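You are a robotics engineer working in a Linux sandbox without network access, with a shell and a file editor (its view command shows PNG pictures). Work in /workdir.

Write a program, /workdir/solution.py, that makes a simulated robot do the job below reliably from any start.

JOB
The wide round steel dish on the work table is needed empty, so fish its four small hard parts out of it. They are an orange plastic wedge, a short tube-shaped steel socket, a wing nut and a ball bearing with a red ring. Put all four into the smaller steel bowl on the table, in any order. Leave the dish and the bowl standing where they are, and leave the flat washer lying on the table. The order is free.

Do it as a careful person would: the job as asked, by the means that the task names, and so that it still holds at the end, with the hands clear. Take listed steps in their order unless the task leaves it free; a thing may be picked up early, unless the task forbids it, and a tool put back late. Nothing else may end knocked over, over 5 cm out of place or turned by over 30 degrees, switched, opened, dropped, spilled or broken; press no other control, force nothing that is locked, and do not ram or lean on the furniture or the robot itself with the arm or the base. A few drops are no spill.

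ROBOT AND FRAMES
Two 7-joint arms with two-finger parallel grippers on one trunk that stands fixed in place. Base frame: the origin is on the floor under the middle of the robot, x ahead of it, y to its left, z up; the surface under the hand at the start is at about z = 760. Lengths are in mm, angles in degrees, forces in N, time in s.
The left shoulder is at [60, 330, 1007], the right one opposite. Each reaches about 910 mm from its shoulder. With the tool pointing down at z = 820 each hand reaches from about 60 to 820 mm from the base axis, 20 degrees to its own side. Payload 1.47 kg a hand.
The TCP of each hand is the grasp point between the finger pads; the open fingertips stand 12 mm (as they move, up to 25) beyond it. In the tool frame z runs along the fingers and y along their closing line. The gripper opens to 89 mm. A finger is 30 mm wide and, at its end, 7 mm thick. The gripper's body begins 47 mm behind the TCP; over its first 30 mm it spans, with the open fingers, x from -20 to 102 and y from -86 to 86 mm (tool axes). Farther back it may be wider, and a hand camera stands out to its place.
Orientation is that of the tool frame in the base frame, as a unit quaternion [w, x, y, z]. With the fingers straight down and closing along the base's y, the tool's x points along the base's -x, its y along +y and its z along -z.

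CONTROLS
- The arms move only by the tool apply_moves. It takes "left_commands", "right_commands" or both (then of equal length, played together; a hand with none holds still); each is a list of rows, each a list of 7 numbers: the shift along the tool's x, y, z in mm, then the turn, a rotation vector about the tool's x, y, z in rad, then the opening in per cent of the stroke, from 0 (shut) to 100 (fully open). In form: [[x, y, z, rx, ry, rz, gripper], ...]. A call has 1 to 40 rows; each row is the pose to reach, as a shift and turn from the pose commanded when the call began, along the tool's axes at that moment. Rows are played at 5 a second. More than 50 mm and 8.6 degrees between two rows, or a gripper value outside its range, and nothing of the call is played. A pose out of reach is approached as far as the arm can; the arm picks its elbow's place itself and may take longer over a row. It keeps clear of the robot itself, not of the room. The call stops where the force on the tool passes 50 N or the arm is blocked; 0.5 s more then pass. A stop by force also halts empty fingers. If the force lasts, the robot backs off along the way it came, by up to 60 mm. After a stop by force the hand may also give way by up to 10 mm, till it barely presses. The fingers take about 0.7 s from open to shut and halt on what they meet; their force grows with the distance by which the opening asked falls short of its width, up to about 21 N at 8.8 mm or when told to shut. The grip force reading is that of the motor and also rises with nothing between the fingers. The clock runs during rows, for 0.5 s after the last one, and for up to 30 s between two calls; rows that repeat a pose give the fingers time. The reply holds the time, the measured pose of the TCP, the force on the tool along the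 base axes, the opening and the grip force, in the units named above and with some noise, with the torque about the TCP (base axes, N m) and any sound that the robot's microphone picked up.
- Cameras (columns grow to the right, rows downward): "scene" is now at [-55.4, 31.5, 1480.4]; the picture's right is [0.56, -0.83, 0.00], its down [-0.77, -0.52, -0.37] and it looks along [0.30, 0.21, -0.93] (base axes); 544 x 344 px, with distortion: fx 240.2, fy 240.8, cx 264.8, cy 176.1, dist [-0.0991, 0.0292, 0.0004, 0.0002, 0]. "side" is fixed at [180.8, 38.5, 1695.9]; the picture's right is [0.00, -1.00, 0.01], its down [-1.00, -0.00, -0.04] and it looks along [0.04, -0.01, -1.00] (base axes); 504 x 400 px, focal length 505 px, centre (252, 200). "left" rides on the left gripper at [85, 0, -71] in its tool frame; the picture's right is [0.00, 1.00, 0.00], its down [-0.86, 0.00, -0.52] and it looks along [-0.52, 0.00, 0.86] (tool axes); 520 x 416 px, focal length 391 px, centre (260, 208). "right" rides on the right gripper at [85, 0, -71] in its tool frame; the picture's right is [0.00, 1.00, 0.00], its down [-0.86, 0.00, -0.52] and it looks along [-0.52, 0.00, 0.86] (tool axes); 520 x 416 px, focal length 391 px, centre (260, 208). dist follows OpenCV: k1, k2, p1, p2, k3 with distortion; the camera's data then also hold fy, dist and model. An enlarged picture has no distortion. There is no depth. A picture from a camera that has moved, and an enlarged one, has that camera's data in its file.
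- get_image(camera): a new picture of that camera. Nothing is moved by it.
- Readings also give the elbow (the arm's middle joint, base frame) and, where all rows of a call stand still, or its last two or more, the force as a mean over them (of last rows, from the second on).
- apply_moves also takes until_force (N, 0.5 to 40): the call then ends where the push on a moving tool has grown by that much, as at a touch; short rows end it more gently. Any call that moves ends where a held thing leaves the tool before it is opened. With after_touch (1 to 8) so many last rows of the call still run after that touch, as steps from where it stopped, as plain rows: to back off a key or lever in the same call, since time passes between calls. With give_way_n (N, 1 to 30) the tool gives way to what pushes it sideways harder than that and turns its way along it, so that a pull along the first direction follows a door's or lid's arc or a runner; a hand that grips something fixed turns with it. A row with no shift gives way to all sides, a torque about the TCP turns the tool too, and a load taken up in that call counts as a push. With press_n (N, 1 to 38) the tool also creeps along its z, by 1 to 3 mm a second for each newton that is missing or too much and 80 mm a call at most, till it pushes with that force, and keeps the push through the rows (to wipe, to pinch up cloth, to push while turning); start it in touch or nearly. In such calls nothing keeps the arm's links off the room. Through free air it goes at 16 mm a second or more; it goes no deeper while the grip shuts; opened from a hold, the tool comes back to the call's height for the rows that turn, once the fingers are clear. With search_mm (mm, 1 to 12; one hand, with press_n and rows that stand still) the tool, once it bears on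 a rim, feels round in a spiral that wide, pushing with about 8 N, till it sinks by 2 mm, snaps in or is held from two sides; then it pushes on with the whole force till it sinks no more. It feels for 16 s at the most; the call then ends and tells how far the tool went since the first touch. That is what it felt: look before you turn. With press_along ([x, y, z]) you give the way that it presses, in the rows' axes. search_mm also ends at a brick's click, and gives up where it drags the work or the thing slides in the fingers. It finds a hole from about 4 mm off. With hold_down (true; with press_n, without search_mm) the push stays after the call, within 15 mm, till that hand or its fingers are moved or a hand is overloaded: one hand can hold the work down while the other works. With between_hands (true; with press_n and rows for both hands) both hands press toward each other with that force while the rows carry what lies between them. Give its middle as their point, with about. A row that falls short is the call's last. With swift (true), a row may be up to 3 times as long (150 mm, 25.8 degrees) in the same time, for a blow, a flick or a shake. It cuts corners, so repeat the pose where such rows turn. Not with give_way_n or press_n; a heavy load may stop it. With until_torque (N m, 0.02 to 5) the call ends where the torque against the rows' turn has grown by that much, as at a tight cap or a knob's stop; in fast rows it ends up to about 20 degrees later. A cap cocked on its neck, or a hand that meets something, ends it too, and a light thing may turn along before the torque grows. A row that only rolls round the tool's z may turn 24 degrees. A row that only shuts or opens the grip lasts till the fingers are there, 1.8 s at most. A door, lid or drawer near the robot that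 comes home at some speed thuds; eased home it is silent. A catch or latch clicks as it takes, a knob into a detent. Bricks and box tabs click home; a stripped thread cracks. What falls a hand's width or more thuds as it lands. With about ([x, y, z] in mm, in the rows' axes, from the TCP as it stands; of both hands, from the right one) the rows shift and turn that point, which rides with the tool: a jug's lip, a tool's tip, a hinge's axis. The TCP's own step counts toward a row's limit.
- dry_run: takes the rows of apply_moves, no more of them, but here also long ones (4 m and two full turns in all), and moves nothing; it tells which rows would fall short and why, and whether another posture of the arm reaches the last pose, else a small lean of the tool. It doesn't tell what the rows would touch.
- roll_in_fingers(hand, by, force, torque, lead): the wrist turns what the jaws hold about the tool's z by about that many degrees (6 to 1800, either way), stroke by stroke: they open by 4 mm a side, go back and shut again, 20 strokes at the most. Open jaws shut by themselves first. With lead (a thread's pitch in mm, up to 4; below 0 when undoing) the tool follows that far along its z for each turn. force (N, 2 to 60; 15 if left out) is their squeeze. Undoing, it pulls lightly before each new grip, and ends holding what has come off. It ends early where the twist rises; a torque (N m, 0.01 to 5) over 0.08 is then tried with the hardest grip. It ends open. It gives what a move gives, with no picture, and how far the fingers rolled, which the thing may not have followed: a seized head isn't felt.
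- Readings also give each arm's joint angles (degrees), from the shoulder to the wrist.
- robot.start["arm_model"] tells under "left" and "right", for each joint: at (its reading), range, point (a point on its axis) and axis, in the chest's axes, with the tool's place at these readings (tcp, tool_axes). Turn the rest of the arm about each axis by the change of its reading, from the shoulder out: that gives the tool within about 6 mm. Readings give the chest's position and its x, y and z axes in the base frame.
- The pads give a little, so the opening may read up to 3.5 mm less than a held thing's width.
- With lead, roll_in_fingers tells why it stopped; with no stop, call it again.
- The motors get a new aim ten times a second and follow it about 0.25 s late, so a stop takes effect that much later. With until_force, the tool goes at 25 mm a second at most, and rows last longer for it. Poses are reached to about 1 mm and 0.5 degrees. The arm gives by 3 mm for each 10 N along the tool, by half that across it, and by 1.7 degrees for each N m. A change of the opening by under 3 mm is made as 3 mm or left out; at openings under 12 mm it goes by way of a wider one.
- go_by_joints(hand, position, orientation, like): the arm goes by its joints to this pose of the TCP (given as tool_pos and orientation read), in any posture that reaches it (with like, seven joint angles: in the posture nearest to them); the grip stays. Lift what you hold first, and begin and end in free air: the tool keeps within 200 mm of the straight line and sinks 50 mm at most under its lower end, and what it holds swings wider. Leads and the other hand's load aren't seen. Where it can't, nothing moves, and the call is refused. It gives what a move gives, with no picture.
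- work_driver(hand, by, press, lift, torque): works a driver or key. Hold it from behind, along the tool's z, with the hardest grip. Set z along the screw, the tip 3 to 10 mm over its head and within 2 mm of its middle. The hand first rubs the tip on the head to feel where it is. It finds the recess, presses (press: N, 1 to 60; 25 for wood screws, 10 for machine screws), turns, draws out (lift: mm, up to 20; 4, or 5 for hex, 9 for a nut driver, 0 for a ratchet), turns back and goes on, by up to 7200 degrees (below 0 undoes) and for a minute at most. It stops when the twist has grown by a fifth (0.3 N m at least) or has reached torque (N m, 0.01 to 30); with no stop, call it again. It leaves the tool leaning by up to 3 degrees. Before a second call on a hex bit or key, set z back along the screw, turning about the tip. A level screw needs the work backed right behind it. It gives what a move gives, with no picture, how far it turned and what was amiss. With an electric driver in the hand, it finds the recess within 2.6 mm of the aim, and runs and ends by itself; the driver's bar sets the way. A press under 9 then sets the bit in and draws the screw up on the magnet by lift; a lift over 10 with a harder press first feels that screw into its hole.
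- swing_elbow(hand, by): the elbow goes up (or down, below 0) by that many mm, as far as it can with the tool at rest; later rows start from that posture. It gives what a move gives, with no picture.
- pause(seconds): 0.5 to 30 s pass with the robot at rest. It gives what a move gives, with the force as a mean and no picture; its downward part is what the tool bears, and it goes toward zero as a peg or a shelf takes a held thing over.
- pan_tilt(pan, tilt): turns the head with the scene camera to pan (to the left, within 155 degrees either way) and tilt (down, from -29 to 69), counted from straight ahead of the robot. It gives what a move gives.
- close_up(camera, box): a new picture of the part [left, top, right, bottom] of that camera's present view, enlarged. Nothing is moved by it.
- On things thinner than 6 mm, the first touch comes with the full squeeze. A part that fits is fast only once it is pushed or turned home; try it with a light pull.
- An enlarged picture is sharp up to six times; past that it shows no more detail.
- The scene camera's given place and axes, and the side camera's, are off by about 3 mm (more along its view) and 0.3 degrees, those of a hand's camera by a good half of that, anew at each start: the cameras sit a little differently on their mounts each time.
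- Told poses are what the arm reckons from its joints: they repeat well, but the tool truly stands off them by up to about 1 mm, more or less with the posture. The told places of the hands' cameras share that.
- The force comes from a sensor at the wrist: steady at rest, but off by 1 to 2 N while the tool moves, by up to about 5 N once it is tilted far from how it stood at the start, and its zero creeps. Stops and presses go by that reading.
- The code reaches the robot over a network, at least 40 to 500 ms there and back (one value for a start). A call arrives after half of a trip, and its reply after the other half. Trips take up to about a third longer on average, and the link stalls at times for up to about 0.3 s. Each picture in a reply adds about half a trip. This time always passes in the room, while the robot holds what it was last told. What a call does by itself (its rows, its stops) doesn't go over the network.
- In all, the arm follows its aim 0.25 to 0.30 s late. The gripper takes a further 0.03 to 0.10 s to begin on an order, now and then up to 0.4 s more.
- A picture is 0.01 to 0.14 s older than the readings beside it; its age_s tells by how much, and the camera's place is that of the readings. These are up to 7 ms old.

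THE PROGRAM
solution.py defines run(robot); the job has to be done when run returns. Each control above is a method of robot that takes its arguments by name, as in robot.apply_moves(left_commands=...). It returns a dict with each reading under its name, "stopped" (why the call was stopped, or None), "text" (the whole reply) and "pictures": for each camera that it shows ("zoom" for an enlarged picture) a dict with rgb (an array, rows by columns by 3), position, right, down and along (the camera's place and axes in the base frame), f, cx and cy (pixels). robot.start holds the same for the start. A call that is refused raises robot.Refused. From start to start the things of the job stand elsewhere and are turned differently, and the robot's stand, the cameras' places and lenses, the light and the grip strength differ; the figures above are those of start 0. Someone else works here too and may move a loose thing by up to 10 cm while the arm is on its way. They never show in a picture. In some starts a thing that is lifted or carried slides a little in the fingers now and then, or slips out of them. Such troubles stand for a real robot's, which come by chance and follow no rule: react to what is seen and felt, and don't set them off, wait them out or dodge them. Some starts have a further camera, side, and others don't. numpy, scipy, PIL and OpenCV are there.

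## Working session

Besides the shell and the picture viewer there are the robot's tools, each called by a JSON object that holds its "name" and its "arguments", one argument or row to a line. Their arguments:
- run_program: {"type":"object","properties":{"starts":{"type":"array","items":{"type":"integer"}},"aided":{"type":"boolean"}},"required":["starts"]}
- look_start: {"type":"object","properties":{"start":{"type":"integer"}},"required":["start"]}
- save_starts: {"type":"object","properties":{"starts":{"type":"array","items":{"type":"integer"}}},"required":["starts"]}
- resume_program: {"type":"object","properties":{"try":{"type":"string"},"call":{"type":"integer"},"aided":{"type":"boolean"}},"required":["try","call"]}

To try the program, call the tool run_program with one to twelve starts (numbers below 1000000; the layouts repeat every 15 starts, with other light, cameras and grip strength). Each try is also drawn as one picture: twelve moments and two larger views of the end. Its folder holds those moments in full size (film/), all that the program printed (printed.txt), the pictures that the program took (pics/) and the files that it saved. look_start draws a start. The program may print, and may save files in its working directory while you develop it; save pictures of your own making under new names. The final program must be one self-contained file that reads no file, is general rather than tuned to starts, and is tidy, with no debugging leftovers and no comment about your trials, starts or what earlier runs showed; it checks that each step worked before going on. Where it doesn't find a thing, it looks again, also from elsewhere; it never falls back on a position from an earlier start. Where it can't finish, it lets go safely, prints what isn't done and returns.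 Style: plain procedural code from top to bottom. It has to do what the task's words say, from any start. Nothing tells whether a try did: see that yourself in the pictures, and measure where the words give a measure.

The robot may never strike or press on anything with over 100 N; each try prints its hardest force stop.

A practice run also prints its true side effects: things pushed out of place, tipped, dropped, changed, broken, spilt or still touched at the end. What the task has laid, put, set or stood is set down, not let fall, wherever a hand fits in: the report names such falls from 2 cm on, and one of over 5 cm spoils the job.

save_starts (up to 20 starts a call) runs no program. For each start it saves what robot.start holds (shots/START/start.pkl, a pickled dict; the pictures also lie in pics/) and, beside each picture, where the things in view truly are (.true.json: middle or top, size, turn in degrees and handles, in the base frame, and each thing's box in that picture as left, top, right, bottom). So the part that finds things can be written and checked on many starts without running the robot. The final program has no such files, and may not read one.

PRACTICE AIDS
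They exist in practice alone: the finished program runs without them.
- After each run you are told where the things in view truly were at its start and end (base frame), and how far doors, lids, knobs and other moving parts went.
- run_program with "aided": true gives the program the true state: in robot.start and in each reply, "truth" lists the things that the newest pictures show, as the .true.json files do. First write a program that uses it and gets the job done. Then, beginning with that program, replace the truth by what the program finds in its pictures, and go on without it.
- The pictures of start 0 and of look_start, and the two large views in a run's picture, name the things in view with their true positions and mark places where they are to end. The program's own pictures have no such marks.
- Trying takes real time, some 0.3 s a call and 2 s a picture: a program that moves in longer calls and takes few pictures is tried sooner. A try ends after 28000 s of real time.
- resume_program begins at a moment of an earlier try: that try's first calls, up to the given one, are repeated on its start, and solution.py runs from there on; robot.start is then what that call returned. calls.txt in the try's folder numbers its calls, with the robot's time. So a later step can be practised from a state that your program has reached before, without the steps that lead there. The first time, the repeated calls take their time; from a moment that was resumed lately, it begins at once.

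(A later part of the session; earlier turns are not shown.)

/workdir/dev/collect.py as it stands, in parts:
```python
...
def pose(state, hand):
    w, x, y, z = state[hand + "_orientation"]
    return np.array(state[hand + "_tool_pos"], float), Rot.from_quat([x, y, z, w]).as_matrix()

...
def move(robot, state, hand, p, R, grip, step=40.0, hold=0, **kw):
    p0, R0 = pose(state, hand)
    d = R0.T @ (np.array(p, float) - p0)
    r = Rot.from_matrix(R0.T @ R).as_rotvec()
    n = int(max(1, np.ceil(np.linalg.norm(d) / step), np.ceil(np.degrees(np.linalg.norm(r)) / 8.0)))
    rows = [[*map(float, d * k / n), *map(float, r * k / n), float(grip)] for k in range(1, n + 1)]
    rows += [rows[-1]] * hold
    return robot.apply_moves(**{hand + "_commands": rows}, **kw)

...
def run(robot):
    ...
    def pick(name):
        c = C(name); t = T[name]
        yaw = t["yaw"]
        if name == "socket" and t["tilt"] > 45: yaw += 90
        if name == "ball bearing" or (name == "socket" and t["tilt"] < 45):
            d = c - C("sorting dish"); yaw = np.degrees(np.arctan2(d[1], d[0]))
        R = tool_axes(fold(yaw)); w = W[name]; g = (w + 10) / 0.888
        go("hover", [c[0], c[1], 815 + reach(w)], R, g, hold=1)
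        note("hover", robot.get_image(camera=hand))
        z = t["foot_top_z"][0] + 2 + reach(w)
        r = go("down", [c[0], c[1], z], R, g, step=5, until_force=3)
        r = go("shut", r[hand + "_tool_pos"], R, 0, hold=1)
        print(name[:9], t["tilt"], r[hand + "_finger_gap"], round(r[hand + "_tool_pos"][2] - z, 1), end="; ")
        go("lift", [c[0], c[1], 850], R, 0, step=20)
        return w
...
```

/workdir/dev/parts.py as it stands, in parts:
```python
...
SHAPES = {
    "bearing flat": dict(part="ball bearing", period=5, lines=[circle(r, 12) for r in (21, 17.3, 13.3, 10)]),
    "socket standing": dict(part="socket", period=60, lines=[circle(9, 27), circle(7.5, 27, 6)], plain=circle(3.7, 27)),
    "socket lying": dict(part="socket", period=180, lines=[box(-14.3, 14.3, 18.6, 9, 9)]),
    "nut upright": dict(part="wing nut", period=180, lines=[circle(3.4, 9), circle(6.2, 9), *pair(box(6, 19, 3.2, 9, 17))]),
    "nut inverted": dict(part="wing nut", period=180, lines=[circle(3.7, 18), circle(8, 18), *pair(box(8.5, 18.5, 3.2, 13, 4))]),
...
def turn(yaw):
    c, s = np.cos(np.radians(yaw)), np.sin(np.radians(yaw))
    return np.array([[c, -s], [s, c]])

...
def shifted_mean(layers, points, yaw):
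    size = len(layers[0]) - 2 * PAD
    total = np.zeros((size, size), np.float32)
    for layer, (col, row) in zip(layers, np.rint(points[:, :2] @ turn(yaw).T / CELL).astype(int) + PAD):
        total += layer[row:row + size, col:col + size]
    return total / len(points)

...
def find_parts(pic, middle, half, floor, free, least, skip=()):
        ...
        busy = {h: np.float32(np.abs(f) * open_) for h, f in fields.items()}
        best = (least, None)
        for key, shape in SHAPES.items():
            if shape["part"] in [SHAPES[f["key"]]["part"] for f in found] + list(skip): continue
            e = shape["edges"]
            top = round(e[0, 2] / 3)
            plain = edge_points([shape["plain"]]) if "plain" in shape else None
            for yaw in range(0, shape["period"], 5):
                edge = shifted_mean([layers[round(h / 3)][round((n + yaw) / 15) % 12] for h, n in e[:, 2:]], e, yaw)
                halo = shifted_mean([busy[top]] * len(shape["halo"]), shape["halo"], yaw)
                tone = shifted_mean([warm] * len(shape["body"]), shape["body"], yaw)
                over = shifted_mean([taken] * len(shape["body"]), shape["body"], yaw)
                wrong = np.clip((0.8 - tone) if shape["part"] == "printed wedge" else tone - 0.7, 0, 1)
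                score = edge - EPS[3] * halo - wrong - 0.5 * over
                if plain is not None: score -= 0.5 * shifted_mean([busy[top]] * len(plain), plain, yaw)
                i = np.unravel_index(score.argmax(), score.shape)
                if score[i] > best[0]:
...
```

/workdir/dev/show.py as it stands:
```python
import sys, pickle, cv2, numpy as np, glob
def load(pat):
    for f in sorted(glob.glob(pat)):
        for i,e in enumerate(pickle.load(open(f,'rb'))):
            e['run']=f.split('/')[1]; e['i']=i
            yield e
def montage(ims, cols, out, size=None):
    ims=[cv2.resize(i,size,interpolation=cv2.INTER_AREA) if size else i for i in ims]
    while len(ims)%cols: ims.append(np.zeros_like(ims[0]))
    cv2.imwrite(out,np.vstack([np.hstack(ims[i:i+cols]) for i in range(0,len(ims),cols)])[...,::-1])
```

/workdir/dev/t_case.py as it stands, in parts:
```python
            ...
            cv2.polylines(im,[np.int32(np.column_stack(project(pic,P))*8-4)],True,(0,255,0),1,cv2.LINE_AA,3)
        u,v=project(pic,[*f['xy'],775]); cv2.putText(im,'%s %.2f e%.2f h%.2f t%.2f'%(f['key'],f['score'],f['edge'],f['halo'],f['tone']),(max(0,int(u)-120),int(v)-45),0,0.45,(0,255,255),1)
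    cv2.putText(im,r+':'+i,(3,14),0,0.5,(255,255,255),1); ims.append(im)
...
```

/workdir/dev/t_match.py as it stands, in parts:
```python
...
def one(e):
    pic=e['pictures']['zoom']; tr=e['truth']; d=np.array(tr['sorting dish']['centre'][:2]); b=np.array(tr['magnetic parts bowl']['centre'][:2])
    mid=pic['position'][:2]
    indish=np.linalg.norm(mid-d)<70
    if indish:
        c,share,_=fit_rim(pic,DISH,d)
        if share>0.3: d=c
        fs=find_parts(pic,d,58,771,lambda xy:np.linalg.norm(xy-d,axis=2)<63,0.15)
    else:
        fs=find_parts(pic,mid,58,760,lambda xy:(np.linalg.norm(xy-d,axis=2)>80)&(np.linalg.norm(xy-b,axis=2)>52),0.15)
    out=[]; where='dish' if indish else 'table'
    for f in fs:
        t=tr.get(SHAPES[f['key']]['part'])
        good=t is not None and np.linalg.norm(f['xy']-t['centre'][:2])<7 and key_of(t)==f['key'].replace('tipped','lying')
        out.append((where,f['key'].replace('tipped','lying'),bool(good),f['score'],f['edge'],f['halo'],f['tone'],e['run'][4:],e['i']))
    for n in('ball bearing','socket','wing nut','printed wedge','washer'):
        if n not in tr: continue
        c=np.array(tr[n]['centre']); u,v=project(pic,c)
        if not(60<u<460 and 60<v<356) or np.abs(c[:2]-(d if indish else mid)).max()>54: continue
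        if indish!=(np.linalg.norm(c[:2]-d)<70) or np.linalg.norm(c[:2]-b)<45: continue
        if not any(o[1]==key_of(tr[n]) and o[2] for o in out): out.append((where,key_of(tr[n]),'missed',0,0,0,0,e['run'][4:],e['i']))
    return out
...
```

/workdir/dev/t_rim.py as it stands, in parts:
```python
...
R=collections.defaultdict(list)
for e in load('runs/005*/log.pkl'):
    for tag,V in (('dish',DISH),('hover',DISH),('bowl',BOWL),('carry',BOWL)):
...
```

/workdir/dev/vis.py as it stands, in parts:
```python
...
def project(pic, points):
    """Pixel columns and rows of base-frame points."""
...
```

View /workdir/view/g.png

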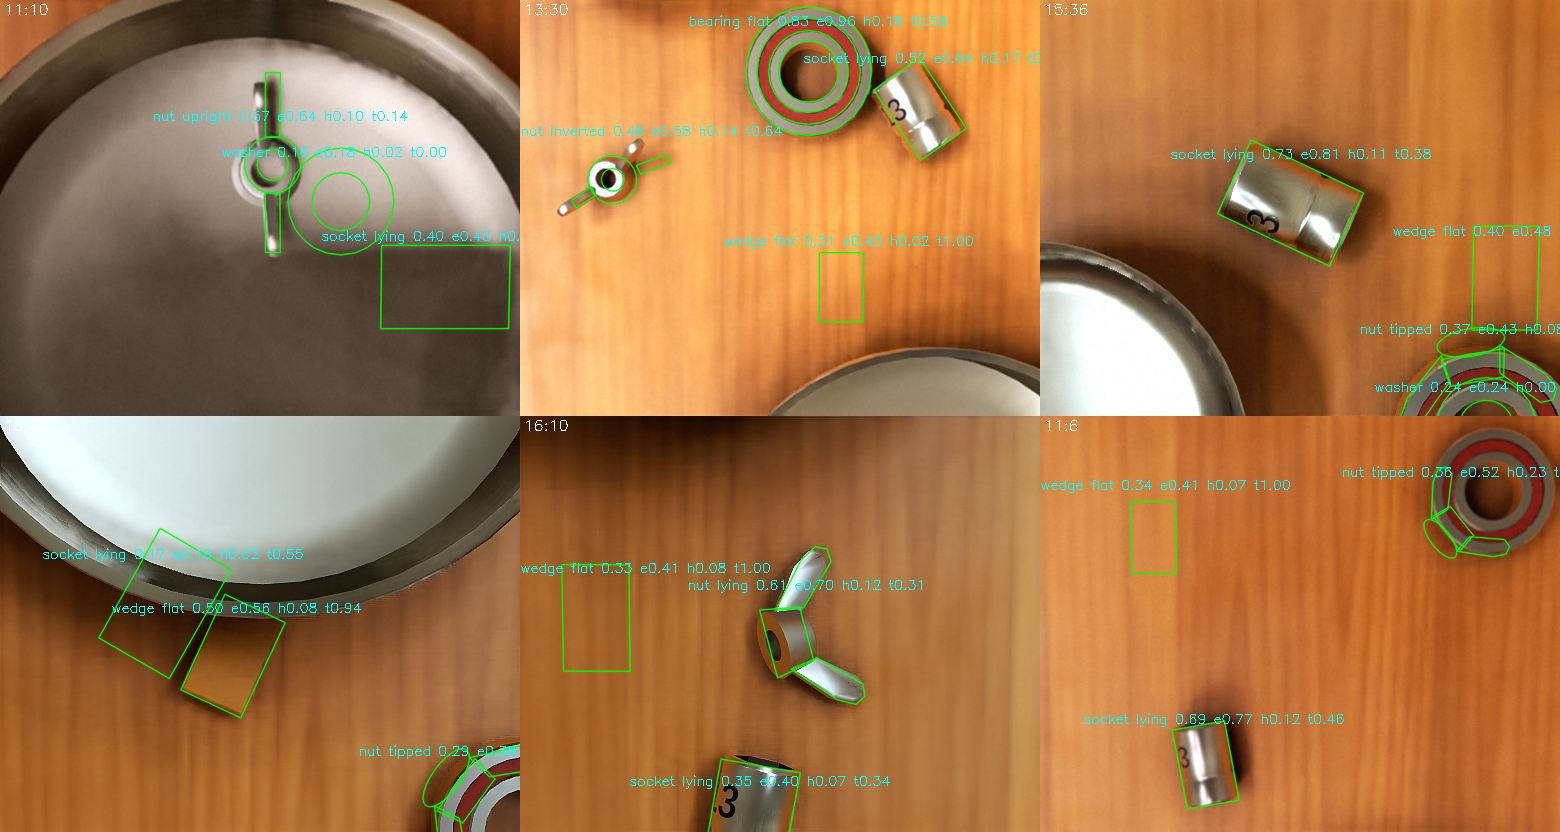

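```bash
cd /workdir; python - <<'E'
s=open('dev/parts.py').read()
s=s.replace('''edge = shifted_mean([layers[round(h / 3)][round((n + yaw) / 15) % 12] for h, n in e[:, 2:]], e, yaw)''','''edge = np.sqrt(np.prod([np.maximum(shifted_mean([layers[round(h / 3)][round((n + yaw) / 15) % 12] for h, n in g[:, 2:]], g, yaw), 0) for g in (e[(e[:, 3] + 22) % 180 < 90], e[(e[:, 3] + 22) % 180 >= 90])], axis=0))''')
open('dev/parts.py','w').write(s)
E
cat > dev/t_bowl.py <<'E'
import sys; sys.path.insert(0,'dev')
from show import *; from parts import *
ims=[]
for e in load('runs/005*/log.pkl'):
    if e['tag']!='bowl_zoom': continue
    pic=e['pictures']['zoom']; b=np.array(e['truth']['magnetic parts bowl']['centre'][:2])
    fs=find_parts(pic,b,36,771,lambda xy:np.linalg.norm(xy-b,axis=2)<46,0.15,skip=['washer'])
    im=pic['rgb'].copy()
    for k,f in enumerate(fs):
        for c in SHAPES[f['key']]['lines']:
            P=np.column_stack([c[:,:2]@turn(f['yaw']).T+f['xy'],771+c[:,2]])
            cv2.polylines(im,[np.int32(np.column_stack(project(pic,P))*8-4)],True,(0,255,0),1,cv2.LINE_AA,3)
        cv2.putText(im,'%s %.2f e%.2f h%.2f t%.2f'%(f['key'],f['score'],f['edge'],f['halo'],f['tone']),(3,16+18*k),0,0.55,(0,255,255),1)
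    ims.append(im)
montage(ims,4,'view/g.png',(420,336))
E
cat > dev/t_hover.py <<'E'
import sys; sys.path.insert(0,'dev')
from show import *; from parts import *
from collections import defaultdict
T=defaultdict(list);F=defaultdict(list)
rng=np.random.default_rng(0)
keep=dict(SHAPES)
for e in load('runs/00[56]*/log.pkl'):
    if e['tag']!='hover': continue
    pic=e['pictures'][e['hand']]; p=np.array(e['state'][e['hand']+'_tool_pos'][:2]); tr=e['truth']
    names=[n for n in('ball bearing','socket','wing nut','printed wedge') if n in tr]
    n=min(names,key=lambda n:np.linalg.norm(p-tr[n]['centre'][:2])); t=tr[n]
    if np.linalg.norm(p-t['centre'][:2])>8: continue
    SHAPES.clear(); SHAPES.update({k:v for k,v in keep.items() if v['part']==n})
    c=np.array(t['centre'][:2]); fl=t['foot_top_z'][0]
    fs=find_parts(pic,c,4,fl,lambda xy:np.ones(xy.shape[:2],bool),-1)
    T[n,t['tilt']].append(fs[0]['score'])
    a=rng.uniform(0,6.28); fs=find_parts(pic,c+rng.uniform(10,30)*np.array([np.cos(a),np.sin(a)]),4,fl,lambda xy:np.ones(xy.shape[:2],bool),-1)
    F[n,t['tilt']].append(fs[0]['score'])
for k in sorted(T): print(k,len(T[k]),np.round(np.percentile(T[k],[0,10,50]),2),'off',np.round(np.percentile(F[k],[50,90,100]),2))
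E
(python dev/t_bowl.py && echo ok) & python dev/t_hover.py; wait
```

```text
ok
('ball bearing', 0) 26 [0.71 0.73 0.78] off [0.01 0.2  0.32]
('printed wedge', 0) 23 [0.48 0.55 0.64] off [-0.18  0.13  0.2 ]
('printed wedge', 156) 3 [0.6  0.61 0.64] off [0.03 0.1  0.12]
('socket', 0) 14 [0.7  0.74 0.79] off [0.2  0.3  0.33]
('socket', 90) 13 [0.22 0.29 0.41] off [0.17 0.32 0.32]
('wing nut', 0) 18 [0.44 0.51 0.66] off [0.19 0.23 0.26]
('wing nut', 90) 2 [0.55 0.56 0.56] off [0.19 0.26 0.28]
('wing nut', 114) 6 [0.36 0.36 0.38] off [0.12 0.21 0.24]
('wing nut', 180) 1 [0.6 0.6 0.6] off [0.22 0.22 0.22]
```

View /workdir/view/g.png

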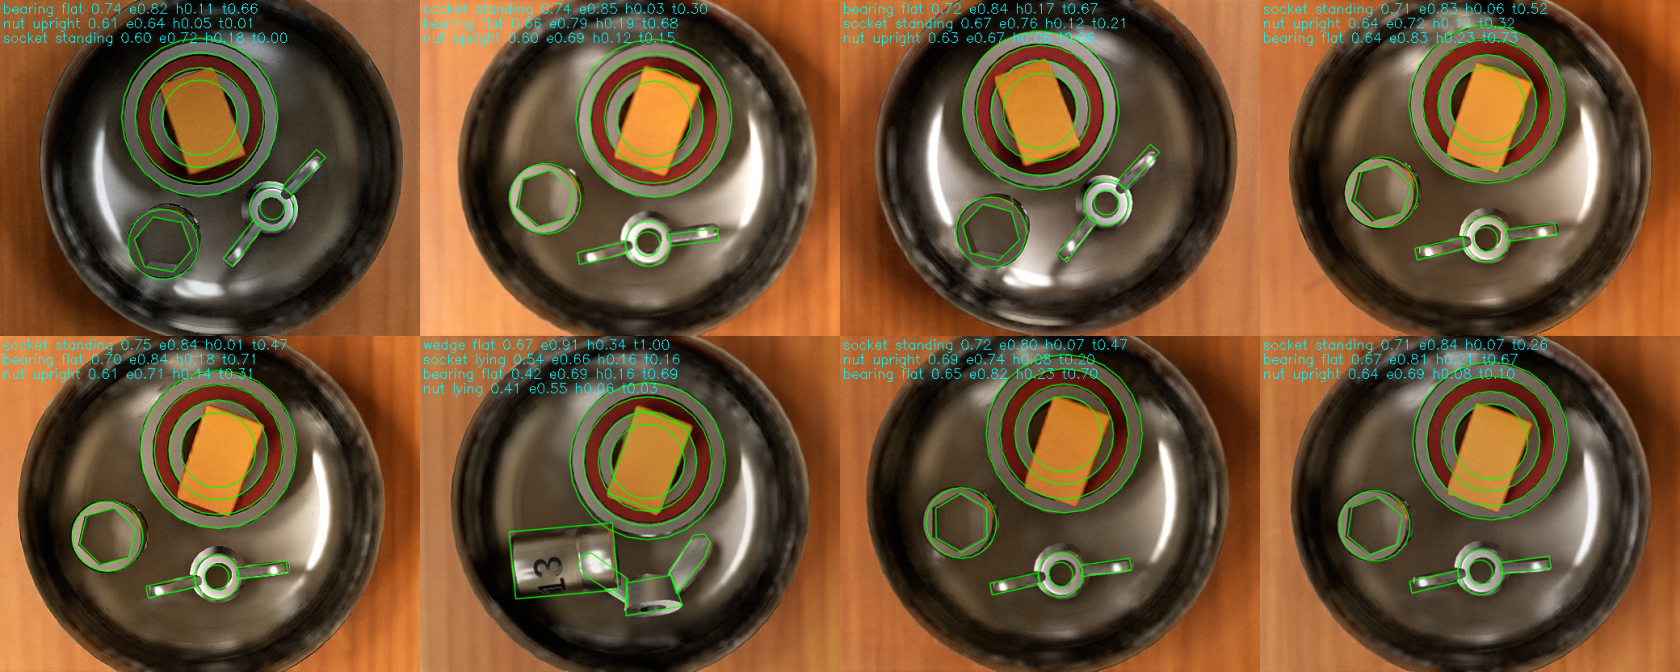

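```bash
cd /workdir; cat > main.py <<'E'
"""Fishes the four small parts out of the wide steel dish and sets them into the steel bowl.

One hand does the work. Before each part its camera looks straight down on the bowl and the dish,
and the parts are recognised by their outlines in any of the ways they can come to rest. A part
that is in neither vessel is looked for on the table. Lengths are in mm, angles in degrees.
"""
from types import SimpleNamespace as Record

import cv2
import numpy as np
from scipy.spatial.transform import Rotation

TABLE = 760.0
FLOOR = TABLE + 11  # the inside bottom of both vessels
CLEAR = TABLE + 56  # fingertips and carried parts pass over the rims at this height
EYE = TABLE + 280  # height of the hand's camera when it looks down
DISH = Record(name="dish", radius=74.5, rim=TABLE + 43, inner=64.0, slope=5, zoom=2)
BOWL = Record(name="bowl", radius=46.6, rim=TABLE + 35, inner=37.6, slope=3, zoom=3)
PARTS = ("bearing", "wing nut", "socket", "wedge")

SIDE = {"left": 1, "right": -1}
DOWN = np.diag([-1.0, 1.0, -1.0])
CAMERA = np.array([85.0, 0.0, -71.0])
YAWS = np.arange(20, 200, 10)  # turns of the hand, towards its own side, that suit the wrist
LOOK_PITCH = 25
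RELEASE = 5.0  # how much wider than a part the fingers open to let it go

CELL = 0.5  # grid step of the outline search
BORDER = 28.0  # no outline reaches farther from its middle, its quiet surroundings included
LAYER = 3  # step between the levels on which edges are looked for
SURE, LIKELY = 0.45, 0.3  # outline scores


class Unfinished(Exception):
    """The job can't go on."""


# ---------------------------------------------------------------- geometry

def turn(yaw):
    c, s = np.cos(np.radians(yaw)), np.sin(np.radians(yaw))
    return np.array([[c, -s], [s, c]])


def distance(a, b):
    return np.linalg.norm(np.subtract(a, b), axis=-1)


def grid(middle, half, step):
    """Square array of (x, y) points; its columns run along x and its rows along y."""
    steps = np.arange(-round(half / step), round(half / step) + 1) * step
    return np.dstack(np.meshgrid(middle[0] + steps, middle[1] + steps))


def cells(xy, points):
    """Columns and rows of the grid xy that are nearest to the points."""
    index = np.rint((points - xy[0, 0]) / (xy[0, 1, 0] - xy[0, 0, 0]))
    return np.clip(index, 0, len(xy) - 1).astype(np.int32)


def values_at(xy, values, points):
    index = cells(xy, points)
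    return values[index[..., 1], index[..., 0]]


def room(blocked, step):
    """Distance of each grid cell from the blocked ones, negative inside them."""
    outside, inside = (cv2.distanceTransform(np.uint8(m), cv2.DIST_L2, 5) for m in (~blocked, blocked))
    return np.clip(outside - inside, -100, 100) * step


# ---------------------------------------------------------------- the parts, as seen from above

def circle(radius, height, corners=24):
    angles = np.arange(corners) * 2 * np.pi / corners
    return np.column_stack([radius * np.cos(angles), radius * np.sin(angles), np.full(corners, height)])


def box(x0, x1, width, height0, height1):
    return np.array([[x0, -width / 2, height0], [x1, -width / 2, height1],
                     [x1, width / 2, height1], [x0, width / 2, height0]])


def mirrored(outline):
    return [np.array(outline), np.array(outline) * [-1, 1, 1]]


def edge_points(outlines):
    """Evenly spaced rows of x, y, height and the direction across the outline."""
    points = []
    for corners in outlines:
        loop = np.vstack([corners, corners[:1]])
        sides = np.diff(loop[:, :2], axis=0)
        across = np.degrees(np.arctan2(sides[:, 1], sides[:, 0])) + 90
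        run_length = np.append(0, np.cumsum(np.linalg.norm(sides, axis=1)))
        stops = np.arange(0.7, run_length[-1], 1.5)
        points.append(np.column_stack([*(np.interp(stops, run_length, column) for column in loop.T),
                                       across[np.searchsorted(run_length, stops) - 1]]))
    return np.vstack(points)


def make_shape(part, period, top, tips, outlines, plain=(), skew=3.0, lead=0.0):
    """One way in which a part can lie, drawn so that it is best gripped along y.

    outlines: corners as (x, y, height); plain: lines along which it shows no edge;
    period: the turn after which it looks the same; top: its height; tips: the height of the
    fingertips when they grip it; skew: the cost of gripping it along x instead;
    lead: how far from the middle of the pads it is best held.
    """
    points = grid((0, 0), BORDER, 2.0).reshape(-1, 2)
    depth = np.array([max(cv2.pointPolygonTest(np.float32(corners[:, :2]), tuple(point), True)
                          for corners in outlines) for point in points])
    return Record(part=part, period=period, top=top, tips=tips, outlines=outlines, skew=skew, lead=lead,
                  edges=edge_points(outlines), plain=edge_points(plain) if plain else None,
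                  body=points[depth > 1], halo=points[(depth < -2) & (depth > -4.5)])


RINGS = [circle(radius, 12) for radius in (21, 17.3, 13.3, 10)]
WINGS = mirrored([[7, -5.5, 6], [16.5, 3, 6], [18.7, 7, 6], [17.5, 9.5, 6], [14.5, 9.7, 6], [6, 1, 6]])
WEDGE_SIDES = mirrored([[-12.5, -3, 15], [12.5, -6, 15], [12.5, 3.5, 15], [-12.5, -2, 15]])
SHAPES = [
    # flat, leaning on something, on its edge
    make_shape("bearing", 5, 12, 3, RINGS, skew=0, lead=6),
    *(make_shape("bearing", 180, top, 5, [ring * [squash, 1, 1.5] for ring in RINGS], skew=8)
      for squash, top in ((0.9, 29), (0.76, 36), (0.6, 41))),
    make_shape("bearing", 180, 42, 16, [box(-20, 20, 12, 27, 27)], skew=8),
    # upright, upside down, on its side, tipped onto its wings
    make_shape("wing nut", 180, 19, 3, [circle(3.4, 9), circle(6.2, 9), *mirrored(box(6, 19, 3.2, 9, 17))]),
    make_shape("wing nut", 180, 19, 6, [circle(3.7, 18), circle(8, 18), *mirrored(box(8.5, 18.5, 3.2, 13, 4))]),
    make_shape("wing nut", 360, 16, 2, [np.array([[-8, -9, 9], [8, -9, 9], [6.3, 0, 9], [-6.3, 0, 9]]), *WINGS]),
    make_shape("wing nut", 360, 16, 1.5, [np.array([[-7.5, -5, 9], [7.5, -5, 9], [6.3, 1.6, 9], [-6.3, 1.6, 9]]),
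                                          circle(8, 9) * [1, 0.41, 1] - [0, 7.8, 0], *WINGS]),
    # standing, lying
    make_shape("socket", 60, 28, 17, [circle(9, 27), circle(7.5, 27, corners=6)], [circle(3.7, 27)], skew=0),
    make_shape("socket", 180, 19, 3.5, [box(-14.3, 14.3, 18.6, 9, 9)], skew=1.5),
    # on a wide face, on either side
    make_shape("wedge", 180, 9, 1, [box(-12.2, 12.2, 15.4, 6, 6)], [box(-8, 8, 9, 6, 6)]),
    *(make_shape("wedge", 360, 16, 2, [side]) for side in WEDGE_SIDES),
]
WASHER = make_shape("washer", 5, 3, 0, [circle(12, 3), circle(6.5, 3)], [circle(9.2, 3)])


def footprint(xy, part, outlines=None):
    """The cells of the grid xy that a seen part covers."""
    mask = np.zeros(xy.shape[:2], np.uint8)
    for corners in outlines or part.shape.outlines:
        cv2.fillPoly(mask, [cells(xy, corners[:, :2] @ turn(part.yaw).T + part.xy)], 1)
    return mask > 0


# ---------------------------------------------------------------- reading pictures

def project(picture, points):
    """Pixel columns and rows of points in the base frame."""
    rays = np.asarray(points, float) - picture["position"]
    depth = np.maximum(rays @ picture["along"], 1.0)
    x, y = rays @ picture["right"] / depth, rays @ picture["down"] / depth
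    if picture.get("dist") is not None:
        k1, k2, p1, p2, k3 = picture["dist"]
        r2 = np.minimum(x * x + y * y, 4.0)
        gain = 1 + r2 * (k1 + r2 * (k2 + r2 * k3))
        x, y = (x * gain + 2 * p1 * x * y + p2 * (r2 + 2 * x * x),
                y * gain + 2 * p2 * x * y + p1 * (r2 + 2 * y * y))
    return picture["cx"] + picture["f"] * x, picture["cy"] + picture.get("fy", picture["f"]) * y


def sample(picture, xy, z):
    """Colours at a 2-D array of points on the level z, and which of these points are in view."""
    u, v = project(picture, np.dstack([xy, np.full(xy.shape[:2], z)]))
    rows, columns = picture["rgb"].shape[:2]
    colour = cv2.remap(np.float32(picture["rgb"]), np.float32(u - 0.5), np.float32(v - 0.5),
                       cv2.INTER_LINEAR, borderMode=cv2.BORDER_REPLICATE)
    return colour, (u > 1) & (u < columns - 1) & (v > 1) & (v < rows - 1)


def orange(colour):
    """1 on the wood and the wedge, 0 on bare steel."""
    return np.clip(((colour[..., 0] - colour[..., 2]) / (colour[..., 0] + 20) - 0.25) / 0.2, 0, 1)


def spot_vessel(picture, vessel, middle, half):
    """The place that looks most like this round steel vessel on the wood, and its score."""
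    xy = grid(middle, half + vessel.radius + 12, 2.0)
    colour, seen = sample(picture, xy, vessel.rim)
    if not seen.any():
        return np.array(middle), 0.0
    warmth = colour[..., 0] - colour[..., 2]
    wood = np.clip(warmth / max(np.percentile(warmth[seen], 85), 30.0) / 0.3 - 1, 0, 1)
    wood = np.float32(np.where(seen, wood, 0.5))
    offsets = grid((0, 0), vessel.radius + 10, 2.0)
    beyond = np.linalg.norm(offsets, axis=2) - vessel.radius
    sectors = np.arctan2(offsets[..., 1], offsets[..., 0]) * 6 / np.pi // 1 % 12
    score = np.zeros_like(wood)
    for sector in range(12):
        outer = np.float32((beyond > 2) & (beyond < 9) & (sectors == sector))
        inner = np.float32((beyond < -2) & (beyond > -12) & (sectors == sector))
        score += np.clip(cv2.filter2D(wood, -1, outer / outer.sum() - inner / inner.sum()), 0, 1) / 12
    score[np.abs(xy - middle).max(axis=2) > half] = 0
    return xy.reshape(-1, 2)[score.argmax()], score.max()


def fit_rim(picture, vessel, centre):
    """Centre and radius of the rim's edge near this centre, and the share of it that agrees."""
    rays = circle(1, 0, corners=120)[:, :2]
    radii = vessel.radius + np.arange(-8, 8.01, 0.25)
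    colour, seen = sample(picture, centre + rays[:, None] * radii[None, :, None], vessel.rim)
    warmth = cv2.GaussianBlur(colour[..., 0] - colour[..., 2], (0, 0), 2.0, sigmaY=0.01)
    usable = seen.all(axis=1) & (warmth[:, -8] - warmth[:, 8] > 15)
    if usable.sum() < 20:
        return centre, vessel.radius, 0.0
    edge = radii[np.gradient(warmth, axis=1).argmax(axis=1)][usable]
    basis = np.column_stack([rays[usable], np.ones(len(edge))])
    fit = np.array([0, 0, vessel.radius])
    for tolerance in (4, 3, 2, 1.5, 1, 1, 0.7):
        weight = 1 / (1 + ((edge - basis @ fit) / tolerance) ** 4)
        fit = np.linalg.lstsq(np.vstack([basis * weight[:, None], [0, 0, 0.7]]),
                              np.append(edge * weight, 0.7 * vessel.radius), rcond=None)[0]
    return centre + fit[:2], fit[2], np.sum(np.abs(edge - basis @ fit) < 1.2) / len(rays)


def edge_field(picture, xy, z):
    """Sharp edges on the level z as complex numbers: strength up to 1, twice the direction across."""
    colour, seen = sample(picture, xy, z)
    level = cv2.GaussianBlur(np.log(colour + 25), (0, 0), 0.5 / CELL)
    gradient = (cv2.Sobel(level, -1, 1, 0) + 1j * cv2.Sobel(level, -1, 0, 1)) / (8 * CELL)
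    doubled = (gradient ** 2).mean(axis=2)
    steepness = np.sqrt(np.abs(doubled))
    ridge = np.maximum(steepness - cv2.GaussianBlur(steepness, (0, 0), 1.5 / CELL), 0)
    return doubled / (np.abs(doubled) + 1e-9) * ridge ** 2 / (ridge ** 2 + 0.012 ** 2) * seen


def mean_under(maps, points, yaw):
    """For every place of a turned shape, the mean of the maps (one, or one a point) under its points."""
    border = round(BORDER / CELL)
    if not isinstance(maps, list):
        maps = [maps] * len(points)
    size = len(maps[0]) - 2 * border
    total = np.zeros((size, size), np.float32)
    for values, (column, row) in zip(maps, np.rint(points[:, :2] @ turn(yaw).T / CELL).astype(int) + border):
        total += values[row:row + size, column:column + size]
    return total / len(points)


def match_shape(shape, yaw, fields, directed, tint, covered):
    """Score of a turned shape at every place: edges all round it, none beside it, the right colour."""
    score = 1.0
    lengthwise = (shape.edges[:, 3] + 22) % 180 < 90
    for points in (shape.edges[lengthwise], shape.edges[~lengthwise]):
        maps = [directed[round(height / LAYER)][round((across + yaw) / 15) % 12] for height, across in points[:, 2:]]
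        score = score * np.sqrt(np.maximum(mean_under(maps, points, yaw), 0))
    strength = np.abs(fields[round(shape.edges[0, 2] / LAYER)])
    score -= 0.7 * mean_under(strength, shape.halo, yaw)
    if shape.plain is not None:
        score -= 0.5 * mean_under(strength, shape.plain, yaw)
    if shape.part != "bearing" and covered.any():
        score -= 0.5 * mean_under(covered, shape.body, yaw)
    tone = mean_under(tint, shape.body, yaw)
    return score - np.maximum(0.8 - tone if shape.part == "wedge" else tone - 0.7, 0)


def find_parts(picture, middle, half, floor, shapes, within=None):
    """The parts that lie on the level floor around middle, by name; within(xy) tells where edges count."""
    xy = grid(middle, half + BORDER, CELL)
    places = grid(middle, half, CELL).reshape(-1, 2)
    layers = {round(height / LAYER) for shape in shapes for height in shape.edges[:, 2]}
    fields = {k: edge_field(picture, xy, floor + k * LAYER) * (within(xy) if within else True) for k in layers}
    tint = orange(sample(picture, xy, floor + 9)[0])
    covered = np.zeros(xy.shape[:2], bool)
    slack = cv2.getStructuringElement(cv2.MORPH_CROSS, (3, 3))
    found = {}
    while True:
        directed = {k: [cv2.dilate(np.float32((field * np.exp(-2j * np.radians(angle))).real), slack)
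                        for angle in range(0, 180, 15)] for k, field in fields.items()}
        best = Record(shape=None, score=LIKELY)
        for shape in (shape for shape in shapes if shape.part not in found):
            for yaw in range(0, shape.period, 5):
                score = match_shape(shape, yaw, fields, directed, tint, covered)
                if score.max() > best.score:
                    best = Record(shape=shape, xy=places[score.argmax()], yaw=yaw, floor=floor, score=score.max())
        if best.shape is None:
            return found
        found[best.shape.part] = best
        # Its edges are spent. Others may lie on a flat bearing, so there only those of the rings are.
        spent = room(footprint(xy, best), CELL) < 1.5
        if best.shape.outlines is RINGS:
            radial = np.exp(2j * np.angle((xy - best.xy) @ [1, 1j]))
            fields = {k: field * ~(spent & (np.abs(np.angle(field / radial)) < 0.6)) for k, field in fields.items()}
        else:
            fields = {k: field * ~spent for k, field in fields.items()}
            covered |= footprint(xy, best)


# ---------------------------------------------------------------- planning grips and places

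def finger_reach(gap):
    """How far the fingertips stand beyond the TCP at this opening."""
    return np.interp(gap, [0, 8, 16, 25, 36, 49, 62, 89], [24.4, 25, 25.5, 25.3, 24.4, 23, 20.5, 12.2])


def finger_points(gap):
    """Points under both fingers: along the pads, along the closing line, above the tips."""
    return np.array([[x, side * (gap / 2 + out), 0 if out <= 7 else 8]
                     for x in np.arange(-15, 16, 2.5) for side in (-1, 1) for out in (0, 3.5, 7, 11)])


def height_map(job, xy, parts):
    """Height of the table, the vessels and these parts at the grid xy."""
    heights = np.full(xy.shape[:2], TABLE, np.float32)
    for vessel in (DISH, BOWL):
        r = distance(xy, job.centres[vessel.name])
        wall = np.clip(FLOOR + (r - vessel.inner) * vessel.slope, FLOOR, vessel.rim)
        heights[r < vessel.radius + 1] = wall[r < vessel.radius + 1]
    for part in sorted(parts, key=lambda part: part.shape.part != "bearing"):
        base = values_at(xy, heights, part.xy) + part.shape.top - part.shape.edges[:, 2].max()
        for corners in part.shape.outlines:
            mask = footprint(xy, part, [corners])
            heights[mask] = np.maximum(heights[mask], base + corners[:, 2].max())
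    return heights


def plan_grip(job, part, neighbours, picture):
    """The grip that leaves the fingers the most room and is not like one that failed."""
    xy = grid(part.xy, 70, 1.0)
    heights = height_map(job, xy, neighbours)
    colour, seen = sample(picture, xy, TABLE + 9)
    clutter = np.uint8(seen & (orange(colour) < 0.5) & (heights == TABLE) & (room(footprint(xy, part), 1.0) > 4))
    heights[cv2.morphologyEx(clutter, cv2.MORPH_OPEN, np.ones((4, 4))) > 0] = TABLE + 30
    tips = part.floor + part.shape.tips
    rooms = {above: room(heights > tips + above - 1, 1.0) for above in (0, 8)}
    grips = []
    for yaw in job.side * YAWS:
        outline = part.shape.edges[:, :2] @ turn(part.yaw - yaw).T
        low, high = outline[:, 1].min(), outline[:, 1].max()
        repeats = sum(distance(old.part.xy, part.xy) < 8 and abs(np.sin(np.radians(old.yaw - yaw))) < 0.3
                      for old in job.failed)
        for shift in range(-12, 13, 2):
            offset = np.array([shift, (low + high) / 2])
            middle = part.xy + turn(yaw) @ offset
            for margin in (2.5, 4, 5.5):
                fingers = finger_points(high - low + 2 * margin)
                free = min(values_at(xy, rooms[above], middle + fingers[fingers[:, 2] == above, :2] @ turn(yaw).T).min()
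                           for above in rooms)
                merit = (min(free, margin, 4) + 0.1 * min(free, 8) + 0.15 * margin - 3 * repeats
                         - part.shape.skew * abs(np.sin(np.radians(part.yaw - yaw)))
                         - ((abs(shift) - part.shape.lead) / 7) ** 2)
                grips.append(Record(part=part, xy=middle, yaw=yaw, offset=offset, width=high - low, merit=merit,
                                    opening=high - low + 2 * margin, z=tips + finger_reach(high - low)))
    return max(grips, key=lambda grip: grip.merit)


def plan_place(job, grip, refused):
    """Where in the bowl the held part gets lowest, well out to the side to leave room for the others."""
    centre = job.centres[BOWL.name]
    shape = grip.part.shape
    xy = grid(centre, 80, 1.0)
    others = [Record(shape=part.shape, xy=centre + part.offset, yaw=part.yaw) for part in job.in_bowl.values()]
    heights = cv2.dilate(height_map(job, xy, others), cv2.getStructuringElement(cv2.MORPH_ELLIPSE, (5, 5))) - FLOOR
    spots = grid(centre, 30, 1.5).reshape(-1, 2)
    body = np.vstack([shape.edges[:, :2], shape.body[::3]]) @ turn(grip.part.yaw - grip.yaw).T
    underside = np.append(np.maximum(shape.edges[:, 2] - shape.edges[0, 2], 0), np.zeros(len(shape.body[::3])))
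    fingers = finger_points(job.gap + RELEASE)
    preference = -0.15 * distance(spots, centre) + 0.03 * sum(distance(spots, part.xy) for part in others)
    preference += sum(20 * (distance(spots, spot) < 8) for spot in refused)
    places = []
    for yaw in job.side * YAWS:
        rest = (values_at(xy, heights, spots[:, None] + body @ turn(yaw).T) - underside).max(axis=1)
        under_fingers = values_at(xy, heights, spots[:, None] + (fingers[:, :2] + grip.offset) @ turn(yaw).T)
        touch = np.maximum(rest, (under_fingers - fingers[:, 2]).max(axis=1) - shape.tips)
        cost = touch + preference
        k = cost.argmin()
        places.append(Record(spot=spots[k], xy=spots[k] + turn(yaw) @ grip.offset, yaw=yaw,
                             touch=touch[k], cost=cost[k]))
    return min(places, key=lambda place: place.cost)


# ---------------------------------------------------------------- moving

def tool_axes(yaw, pitch=0.0):
    return Rotation.from_euler("ZY", [yaw, pitch], degrees=True).as_matrix() @ DOWN


def take_readings(job, reply):
    w, x, y, z = reply[job.hand + "_orientation"]
    job.axes = Rotation.from_quat([x, y, z, w]).as_matrix()
    yaw, job.pitch, _ = Rotation.from_matrix(job.axes @ DOWN).as_euler("ZYX", degrees=True)
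    job.yaw = job.side * ((job.side * yaw + 70) % 360 - 70)
    job.position = np.array(reply[job.hand + "_tool_pos"], float)
    job.gap = reply[job.hand + "_finger_gap"]


def move(job, position, yaw, opening, pitch=0.0, step=40.0, wait=0, **options):
    """Moves the hand in a straight line and tells whether it arrived."""
    shift = job.axes.T @ (np.asarray(position, float) - job.position)
    swing = np.array([yaw - job.yaw, pitch - job.pitch])
    count = min(int(max(np.linalg.norm(shift) / step, np.linalg.norm(swing) / 7.5)) + 1, 40 - wait)
    rows = []
    for share in [*np.arange(1, count + 1) / count, *[1.0] * wait]:
        axes = tool_axes(*([job.yaw, job.pitch] + swing * share))
        rows.append([*(shift * share).tolist(), *Rotation.from_matrix(job.axes.T @ axes).as_rotvec().tolist(),
                     float(min(opening / 0.888, 100))])
    reply = job.robot.apply_moves(**{job.hand + "_commands": rows}, **options)
    take_readings(job, reply)
    return not reply["stopped"] and distance(job.position, position) < 4


def move_upright(job, z, opening, **options):
    """Moves the hand straight up or down."""
    return move(job, [*job.position[:2], z], job.yaw, opening, **options)


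def swing_to(robot, hand, position):
    """Takes an arm to a place high over the table, in a posture that lets the hand turn freely."""
    side = SIDE[hand]
    x, y, z, w = Rotation.from_matrix(tool_axes(side * 90)).as_quat().tolist()
    shoulder = float(-side * np.degrees(np.arctan2(position[1] - side * 330, position[0] - 60)))
    return robot.go_by_joints(hand=hand, position=position, orientation=[w, x, y, z],
                              like=[shoulder, 0, 0, 110, 0, 70, shoulder - 90])


# ---------------------------------------------------------------- looking

def camera_axes(picture):
    return np.array([picture["right"], picture["down"], picture["along"]])


def corrected(job, picture):
    return {**picture, "position": picture["position"] + job.mount @ camera_axes(picture)}


def hand_picture(job):
    return corrected(job, job.robot.get_image(camera=job.hand)["pictures"][job.hand])


def close_picture(job, picture, xy, zoom):
    """An enlarged view around xy of what the hand's camera shows in picture."""
    size = np.array(picture["rgb"].shape[1::-1])
    corner = np.clip(np.array(project(picture, [*xy, FLOOR])) - size / zoom / 2, 0, size - size / zoom)
    reply = job.robot.close_up(camera=job.hand, box=[int(v) for v in (*corner, *(corner + size / zoom))])
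    return corrected(job, reply["pictures"]["zoom"])


def look_down(job, xy, yaw=90):
    """A picture from straight above xy."""
    yaw *= job.side
    position = np.array([*xy, EYE]) - tool_axes(yaw, LOOK_PITCH) @ CAMERA
    move(job, position, yaw, 0 if job.held else 89, pitch=LOOK_PITCH)
    return hand_picture(job)


def places_around(job, xy, radius, step):
    """xy and the places within the arm's reach around it, the nearest first."""
    places = grid(xy, radius, step).reshape(-1, 2)
    away, reach = distance(places, xy), distance(places, [60, job.side * 330])
    usable = (away <= radius) & (reach > 220) & (reach < 720) & (places[:, 0] > 200) & (places[:, 0] < 620)
    return [places[k] for k in np.argsort(away, kind="stable") if usable[k] or away[k] == 0]


def survey(job):
    """Swings the arms out of the view, finds both vessels roughly and brings in the better placed hand."""
    for hand, side in SIDE.items():
        swing_to(job.robot, hand, [330, side * 470, 1100])
    scores = {DISH.name: 0.0, BOWL.name: 0.0}
    for pan in (0, 40, -40):
        job.robot.pan_tilt(pan=pan, tilt=62)
        picture = job.robot.get_image(camera="scene")["pictures"]["scene"]
        for vessel in (DISH, BOWL):
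            centre, score = spot_vessel(picture, vessel, (450, 0), 550)
            if score >= scores[vessel.name]:
                job.centres[vessel.name], scores[vessel.name] = centre, score
        if min(scores.values()) > 0.7:
            break
    job.hand = min(SIDE, key=lambda hand: max(abs(distance(centre, [60, SIDE[hand] * 330]) - 450)
                                              for centre in job.centres.values()))
    job.side = SIDE[job.hand]
    take_readings(job, swing_to(job.robot, job.hand, [400, job.side * 200, 1080]))


def visit(job, vessel):
    """Looks straight down on a vessel, wherever it stands by now, and measures its centre."""
    for place in places_around(job, job.centres[vessel.name], 800, 130):
        for _ in range(3):
            picture = look_down(job, place)
            guess, score = spot_vessel(picture, vessel, place, 120)
            centre, _, share = fit_rim(picture, vessel, guess)
            if share > 0.55 and distance(centre, place) < 15:
                job.centres[vessel.name] = centre
                return picture
            if score < 0.35 or distance(centre, place) < 15:
                break
            place = centre
    raise Unfinished(f"the {vessel.name} is nowhere to be seen")


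def calibrate(job):
    """Finds how the camera sits on its mount from views of the dish with the hand turned three ways."""
    for _ in range(3):
        visit(job, DISH)
        equations, measures, shares = [], [], []
        for yaw in (90, 25, 185):
            picture = look_down(job, job.centres[DISH.name], yaw)
            centre, radius, share = fit_rim(picture, DISH, job.centres[DISH.name])
            equations.append(np.hstack([-camera_axes(picture).T, np.eye(3)[:, :2]]))
            measures += [*centre, (picture["position"][2] - DISH.rim) * (1 - DISH.radius / radius)]
            shares.append(share)
        fit = np.linalg.lstsq(np.vstack(equations), measures, rcond=None)[0]
        if min(shares) > 0.55 and np.abs(np.vstack(equations) @ fit - measures).max() < 1.5:
            job.mount = fit[:3]
            return


def look_into(job, vessel):
    """The parts seen in a vessel, and the picture that shows them."""
    picture = visit(job, vessel)
    centre = job.centres[vessel.name]
    inside = vessel.inner - 1 if vessel is DISH else vessel.radius - 2
    parts = find_parts(close_picture(job, picture, centre, vessel.zoom), centre, round(inside) - 6, FLOOR, SHAPES,
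                       lambda xy: distance(xy, centre) < inside)
    return parts, picture


def search_table(job, name, near, radius):
    """Looks for a part on the table around near; gives it with what lies beside it, or None."""
    def on_table(xy):
        return np.all([distance(xy, job.centres[v.name]) > v.radius + 3 for v in (DISH, BOWL)], axis=0)

    shapes = [shape for shape in SHAPES if shape.part == name or shape.part not in job.in_bowl] + [WASHER]
    for place in places_around(job, near, radius, 75):
        if any(distance(place, job.centres[v.name]) < v.radius - 30 for v in (DISH, BOWL)):
            continue
        for zoom, half in ((1.5, 70), (2.5, 25)):
            picture = look_down(job, place)
            parts = find_parts(close_picture(job, picture, place, zoom), place, half, TABLE, shapes, on_table)
            if name not in parts:
                break
            place = parts[name].xy
        if name in parts and parts[name].score > (SURE + LIKELY) / 2:
            return parts, picture
    return None


# ---------------------------------------------------------------- handling a part

def pick(job, grip):
    """Takes a part and lifts it over the rims; tells whether it is in the hand."""
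    part = grip.part
    hover = CLEAR + finger_reach(0)
    arrived = move(job, [*grip.xy, hover], grip.yaw, grip.opening, wait=1)
    if arrived and not any(distance(part.xy, xy) < 3 for xy in job.doubted):
        again = find_parts(hand_picture(job), part.xy, 3, part.floor, [part.shape])
        if not again or again[part.shape.part].score < (SURE + LIKELY) / 2:
            job.doubted.append(part.xy)
            return False
    if arrived:
        touched = not move(job, [*grip.xy, grip.z], grip.yaw, grip.opening, step=4, until_force=3)
        if job.position[2] < grip.z + 3.5:
            move_upright(job, job.position[2] + 0.7 * touched, 0, wait=1)
            slack = 8 if part.shape.skew == 0 and not job.failed else grip.width - 2
            if grip.width - slack < job.gap < grip.width + 4.5:
                job.held, grip.z = grip, job.position[2]
                return carry(job, grip.xy, grip.yaw, step=15)
        move_upright(job, job.position[2] + 1, grip.opening, wait=1)
        move_upright(job, hover, grip.opening, step=15)
    job.failed.append(grip)
    return False


def still_held(job):
    """Tells whether the fingers hold the part, and notes where it was lost if they don't."""
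    if job.gap < 1.5:
        job.held, job.lost_near = None, job.position[:2]
    return job.held is not None


def carry(job, xy, yaw, step=25):
    """Takes the held part to xy, just over the rims; tells whether it is still in the hand."""
    for _ in range(3):
        if move(job, [*xy, job.held.z - job.held.part.floor + CLEAR], yaw, 0, step=step):
            return still_held(job)
        move_upright(job, job.position[2], 0, wait=1)
        if not still_held(job):
            return False
    raise Unfinished("the arm can't carry the part where it has to go")


def lower(job, floor):
    """Lowers the held part till it touches; gives the height of its underside over floor."""
    level = job.held.z - job.held.part.floor + floor
    move_upright(job, level - job.held.part.shape.tips - 3, 0, step=3, until_force=2.5)
    return job.position[2] - level


def let_go(job):
    opening = job.gap + RELEASE
    job.held = None
    move_upright(job, job.position[2] + 0.5, opening, wait=1)
    move_upright(job, CLEAR + 40, opening, step=12)


def put_in_bowl(job):
    """Sets the held part down in the bowl, unless it slips out on the way."""
    grip, refused, just_seen = job.held, [], False
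    for attempt in range(8):
        place = plan_place(job, grip, refused)
        if not carry(job, place.xy, place.yaw):
            return
        centre, _, share = fit_rim(hand_picture(job), BOWL, job.centres[BOWL.name])
        if not just_seen and (share < 0.3 or distance(centre, job.centres[BOWL.name]) > 3.5):
            visit(job, BOWL)
            just_seen = True
            continue
        just_seen = False
        height = lower(job, FLOOR)
        if still_held(job) and -5 - 2 * attempt < height < place.touch + 6 + 2 * attempt:
            let_go(job)
            job.in_bowl[grip.part.shape.part] = Record(
                shape=grip.part.shape, offset=place.spot - job.centres[BOWL.name],
                yaw=grip.part.yaw - grip.yaw + place.yaw)
            return
        if not job.held:
            move_upright(job, CLEAR + 40, 0, step=12)
            return
        refused.append(place.spot)
        if not carry(job, job.position[:2], job.yaw, step=12):
            return
    raise Unfinished("no place was found in the bowl")


def put_back(job):
    """Sets a part that is still in the hand down where it was taken from."""
    if job.held and carry(job, job.position[:2], job.yaw) and carry(job, job.held.xy, job.held.yaw):
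        lower(job, job.held.part.floor)
        let_go(job)


# ---------------------------------------------------------------- the job

def take_stock(job):
    """Looks into both vessels; gives the names seen in the bowl, the parts in the dish and its picture."""
    in_bowl, _ = look_into(job, BOWL)
    in_dish, picture = look_into(job, DISH)
    in_dish = {name: part for name, part in in_dish.items() if part.score > SURE or name not in job.in_bowl}
    for name, part in in_bowl.items():
        if part.score > SURE:
            job.in_bowl[name] = Record(shape=part.shape, offset=part.xy - job.centres[BOWL.name], yaw=part.yaw)
    for name, part in list(in_dish.items()):
        if name in in_bowl and in_bowl[name].score > max(part.score, SURE):
            del in_dish[name]
        else:
            job.in_bowl.pop(name, None)
    return set(in_bowl), in_dish, picture


def grip_among(job, name, parts, picture):
    return plan_grip(job, parts[name], [part for other, part in parts.items() if other != name], picture)


def next_grip(job):
    """The grip on the next part that is not in the bowl, or None if no such part is found."""
    seen_in_bowl, in_dish, picture = take_stock(job)
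    if in_dish:
        grips = [grip_among(job, name, in_dish, picture) for name in PARTS if name in in_dish]
        return next((grip for grip in grips if grip.merit > 1.5), max(grips, key=lambda grip: grip.merit))
    for name in PARTS:
        if name in job.in_bowl and name in seen_in_bowl:
            continue
        if name in job.in_bowl:
            found = search_table(job, name, job.centres[BOWL.name], 110)
        else:
            near = job.last_seen.get(name, job.centres[DISH.name])
            found = search_table(job, name, near, 170 if name in seen_in_bowl else 800)
        if found:
            job.in_bowl.pop(name, None)
            return grip_among(job, name, *found)
    return None


def run(robot):
    job = Record(robot=robot, centres={}, mount=np.zeros(3), held=None, lost_near=None,
                 in_bowl={}, last_seen={}, failed=[], doubted=[])
    try:
        survey(job)
        calibrate(job)
        for _ in range(40):
            grip = next_grip(job)
            if grip is None:
                break
            job.lost_near = grip.part.xy
            if pick(job, grip):
                put_in_bowl(job)
            job.last_seen[grip.part.shape.part] = job.lost_near
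    except (Unfinished, robot.Refused) as trouble:
        print("Stopped:", trouble)
        put_back(job)
    missing = [name for name in PARTS if name not in job.in_bowl]
    print("Not in the bowl: " + ", ".join(missing) if missing else "All four parts are in the bowl.")
E
cat > dev/t_place.py <<'E'
import sys,time; sys.path.insert(0,'dev'); sys.path.insert(0,'.')
from show import montage
from main import *
import main, itertools
ims=[]
S={'b':SHAPES[0],'n':SHAPES[5],'N':SHAPES[7],'s':SHAPES[9],'S':SHAPES[10],'w':SHAPES[11]}
G={'b':42,'n':12.4,'N':19,'s':17.5,'S':19,'w':16}
for order in sys.argv[1:]:
    job=Record(side=1,centres={'bowl':np.array([400.,100]),'dish':np.array([400.,-100])},in_bowl={})
    txt=[]
    xy=grid((400,100),55,0.25); im=None; fing=[]
    for k in order:
        sh=S[k]; job.gap=G[k]
        grip=Record(part=Record(shape=sh,yaw=90),yaw=90,offset=np.array([sh.lead,0.]))
        t=time.time(); p=plan_place(job,grip,[])
        job.in_bowl[sh.part]=Record(shape=sh,offset=p.spot-[400,100],yaw=p.yaw)
        txt.append('%s%.0f'%(k,p.touch)); fing.append(p.xy+finger_points(job.gap+5)[:,:2]@turn(p.yaw).T)
    H=height_map(job,xy,[Record(shape=p.shape,xy=p.offset+[400,100],yaw=p.yaw) for p in job.in_bowl.values()])
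    im=np.uint8(np.clip((H-760)*5,0,255))[...,None].repeat(3,2)
    for f,c in zip(fing,[(255,0,0),(0,255,0),(0,160,255),(255,255,0)]):
        for q in cells(xy,f): cv2.circle(im,tuple(map(int,q)),1,c,-1)
    cv2.putText(im,' '.join(txt),(3,18),0,0.7,(0,255,255),2); ims.append(im)
print(time.time()-t)
montage(ims,4,'view/g.png',(380,380))
E
python dev/t_place.py bnsw bsnw bwns bnws bNSw bSNw bnSw bNsw nswb snwb nbsw sbnw
```

```text
0.1240241527557373
```

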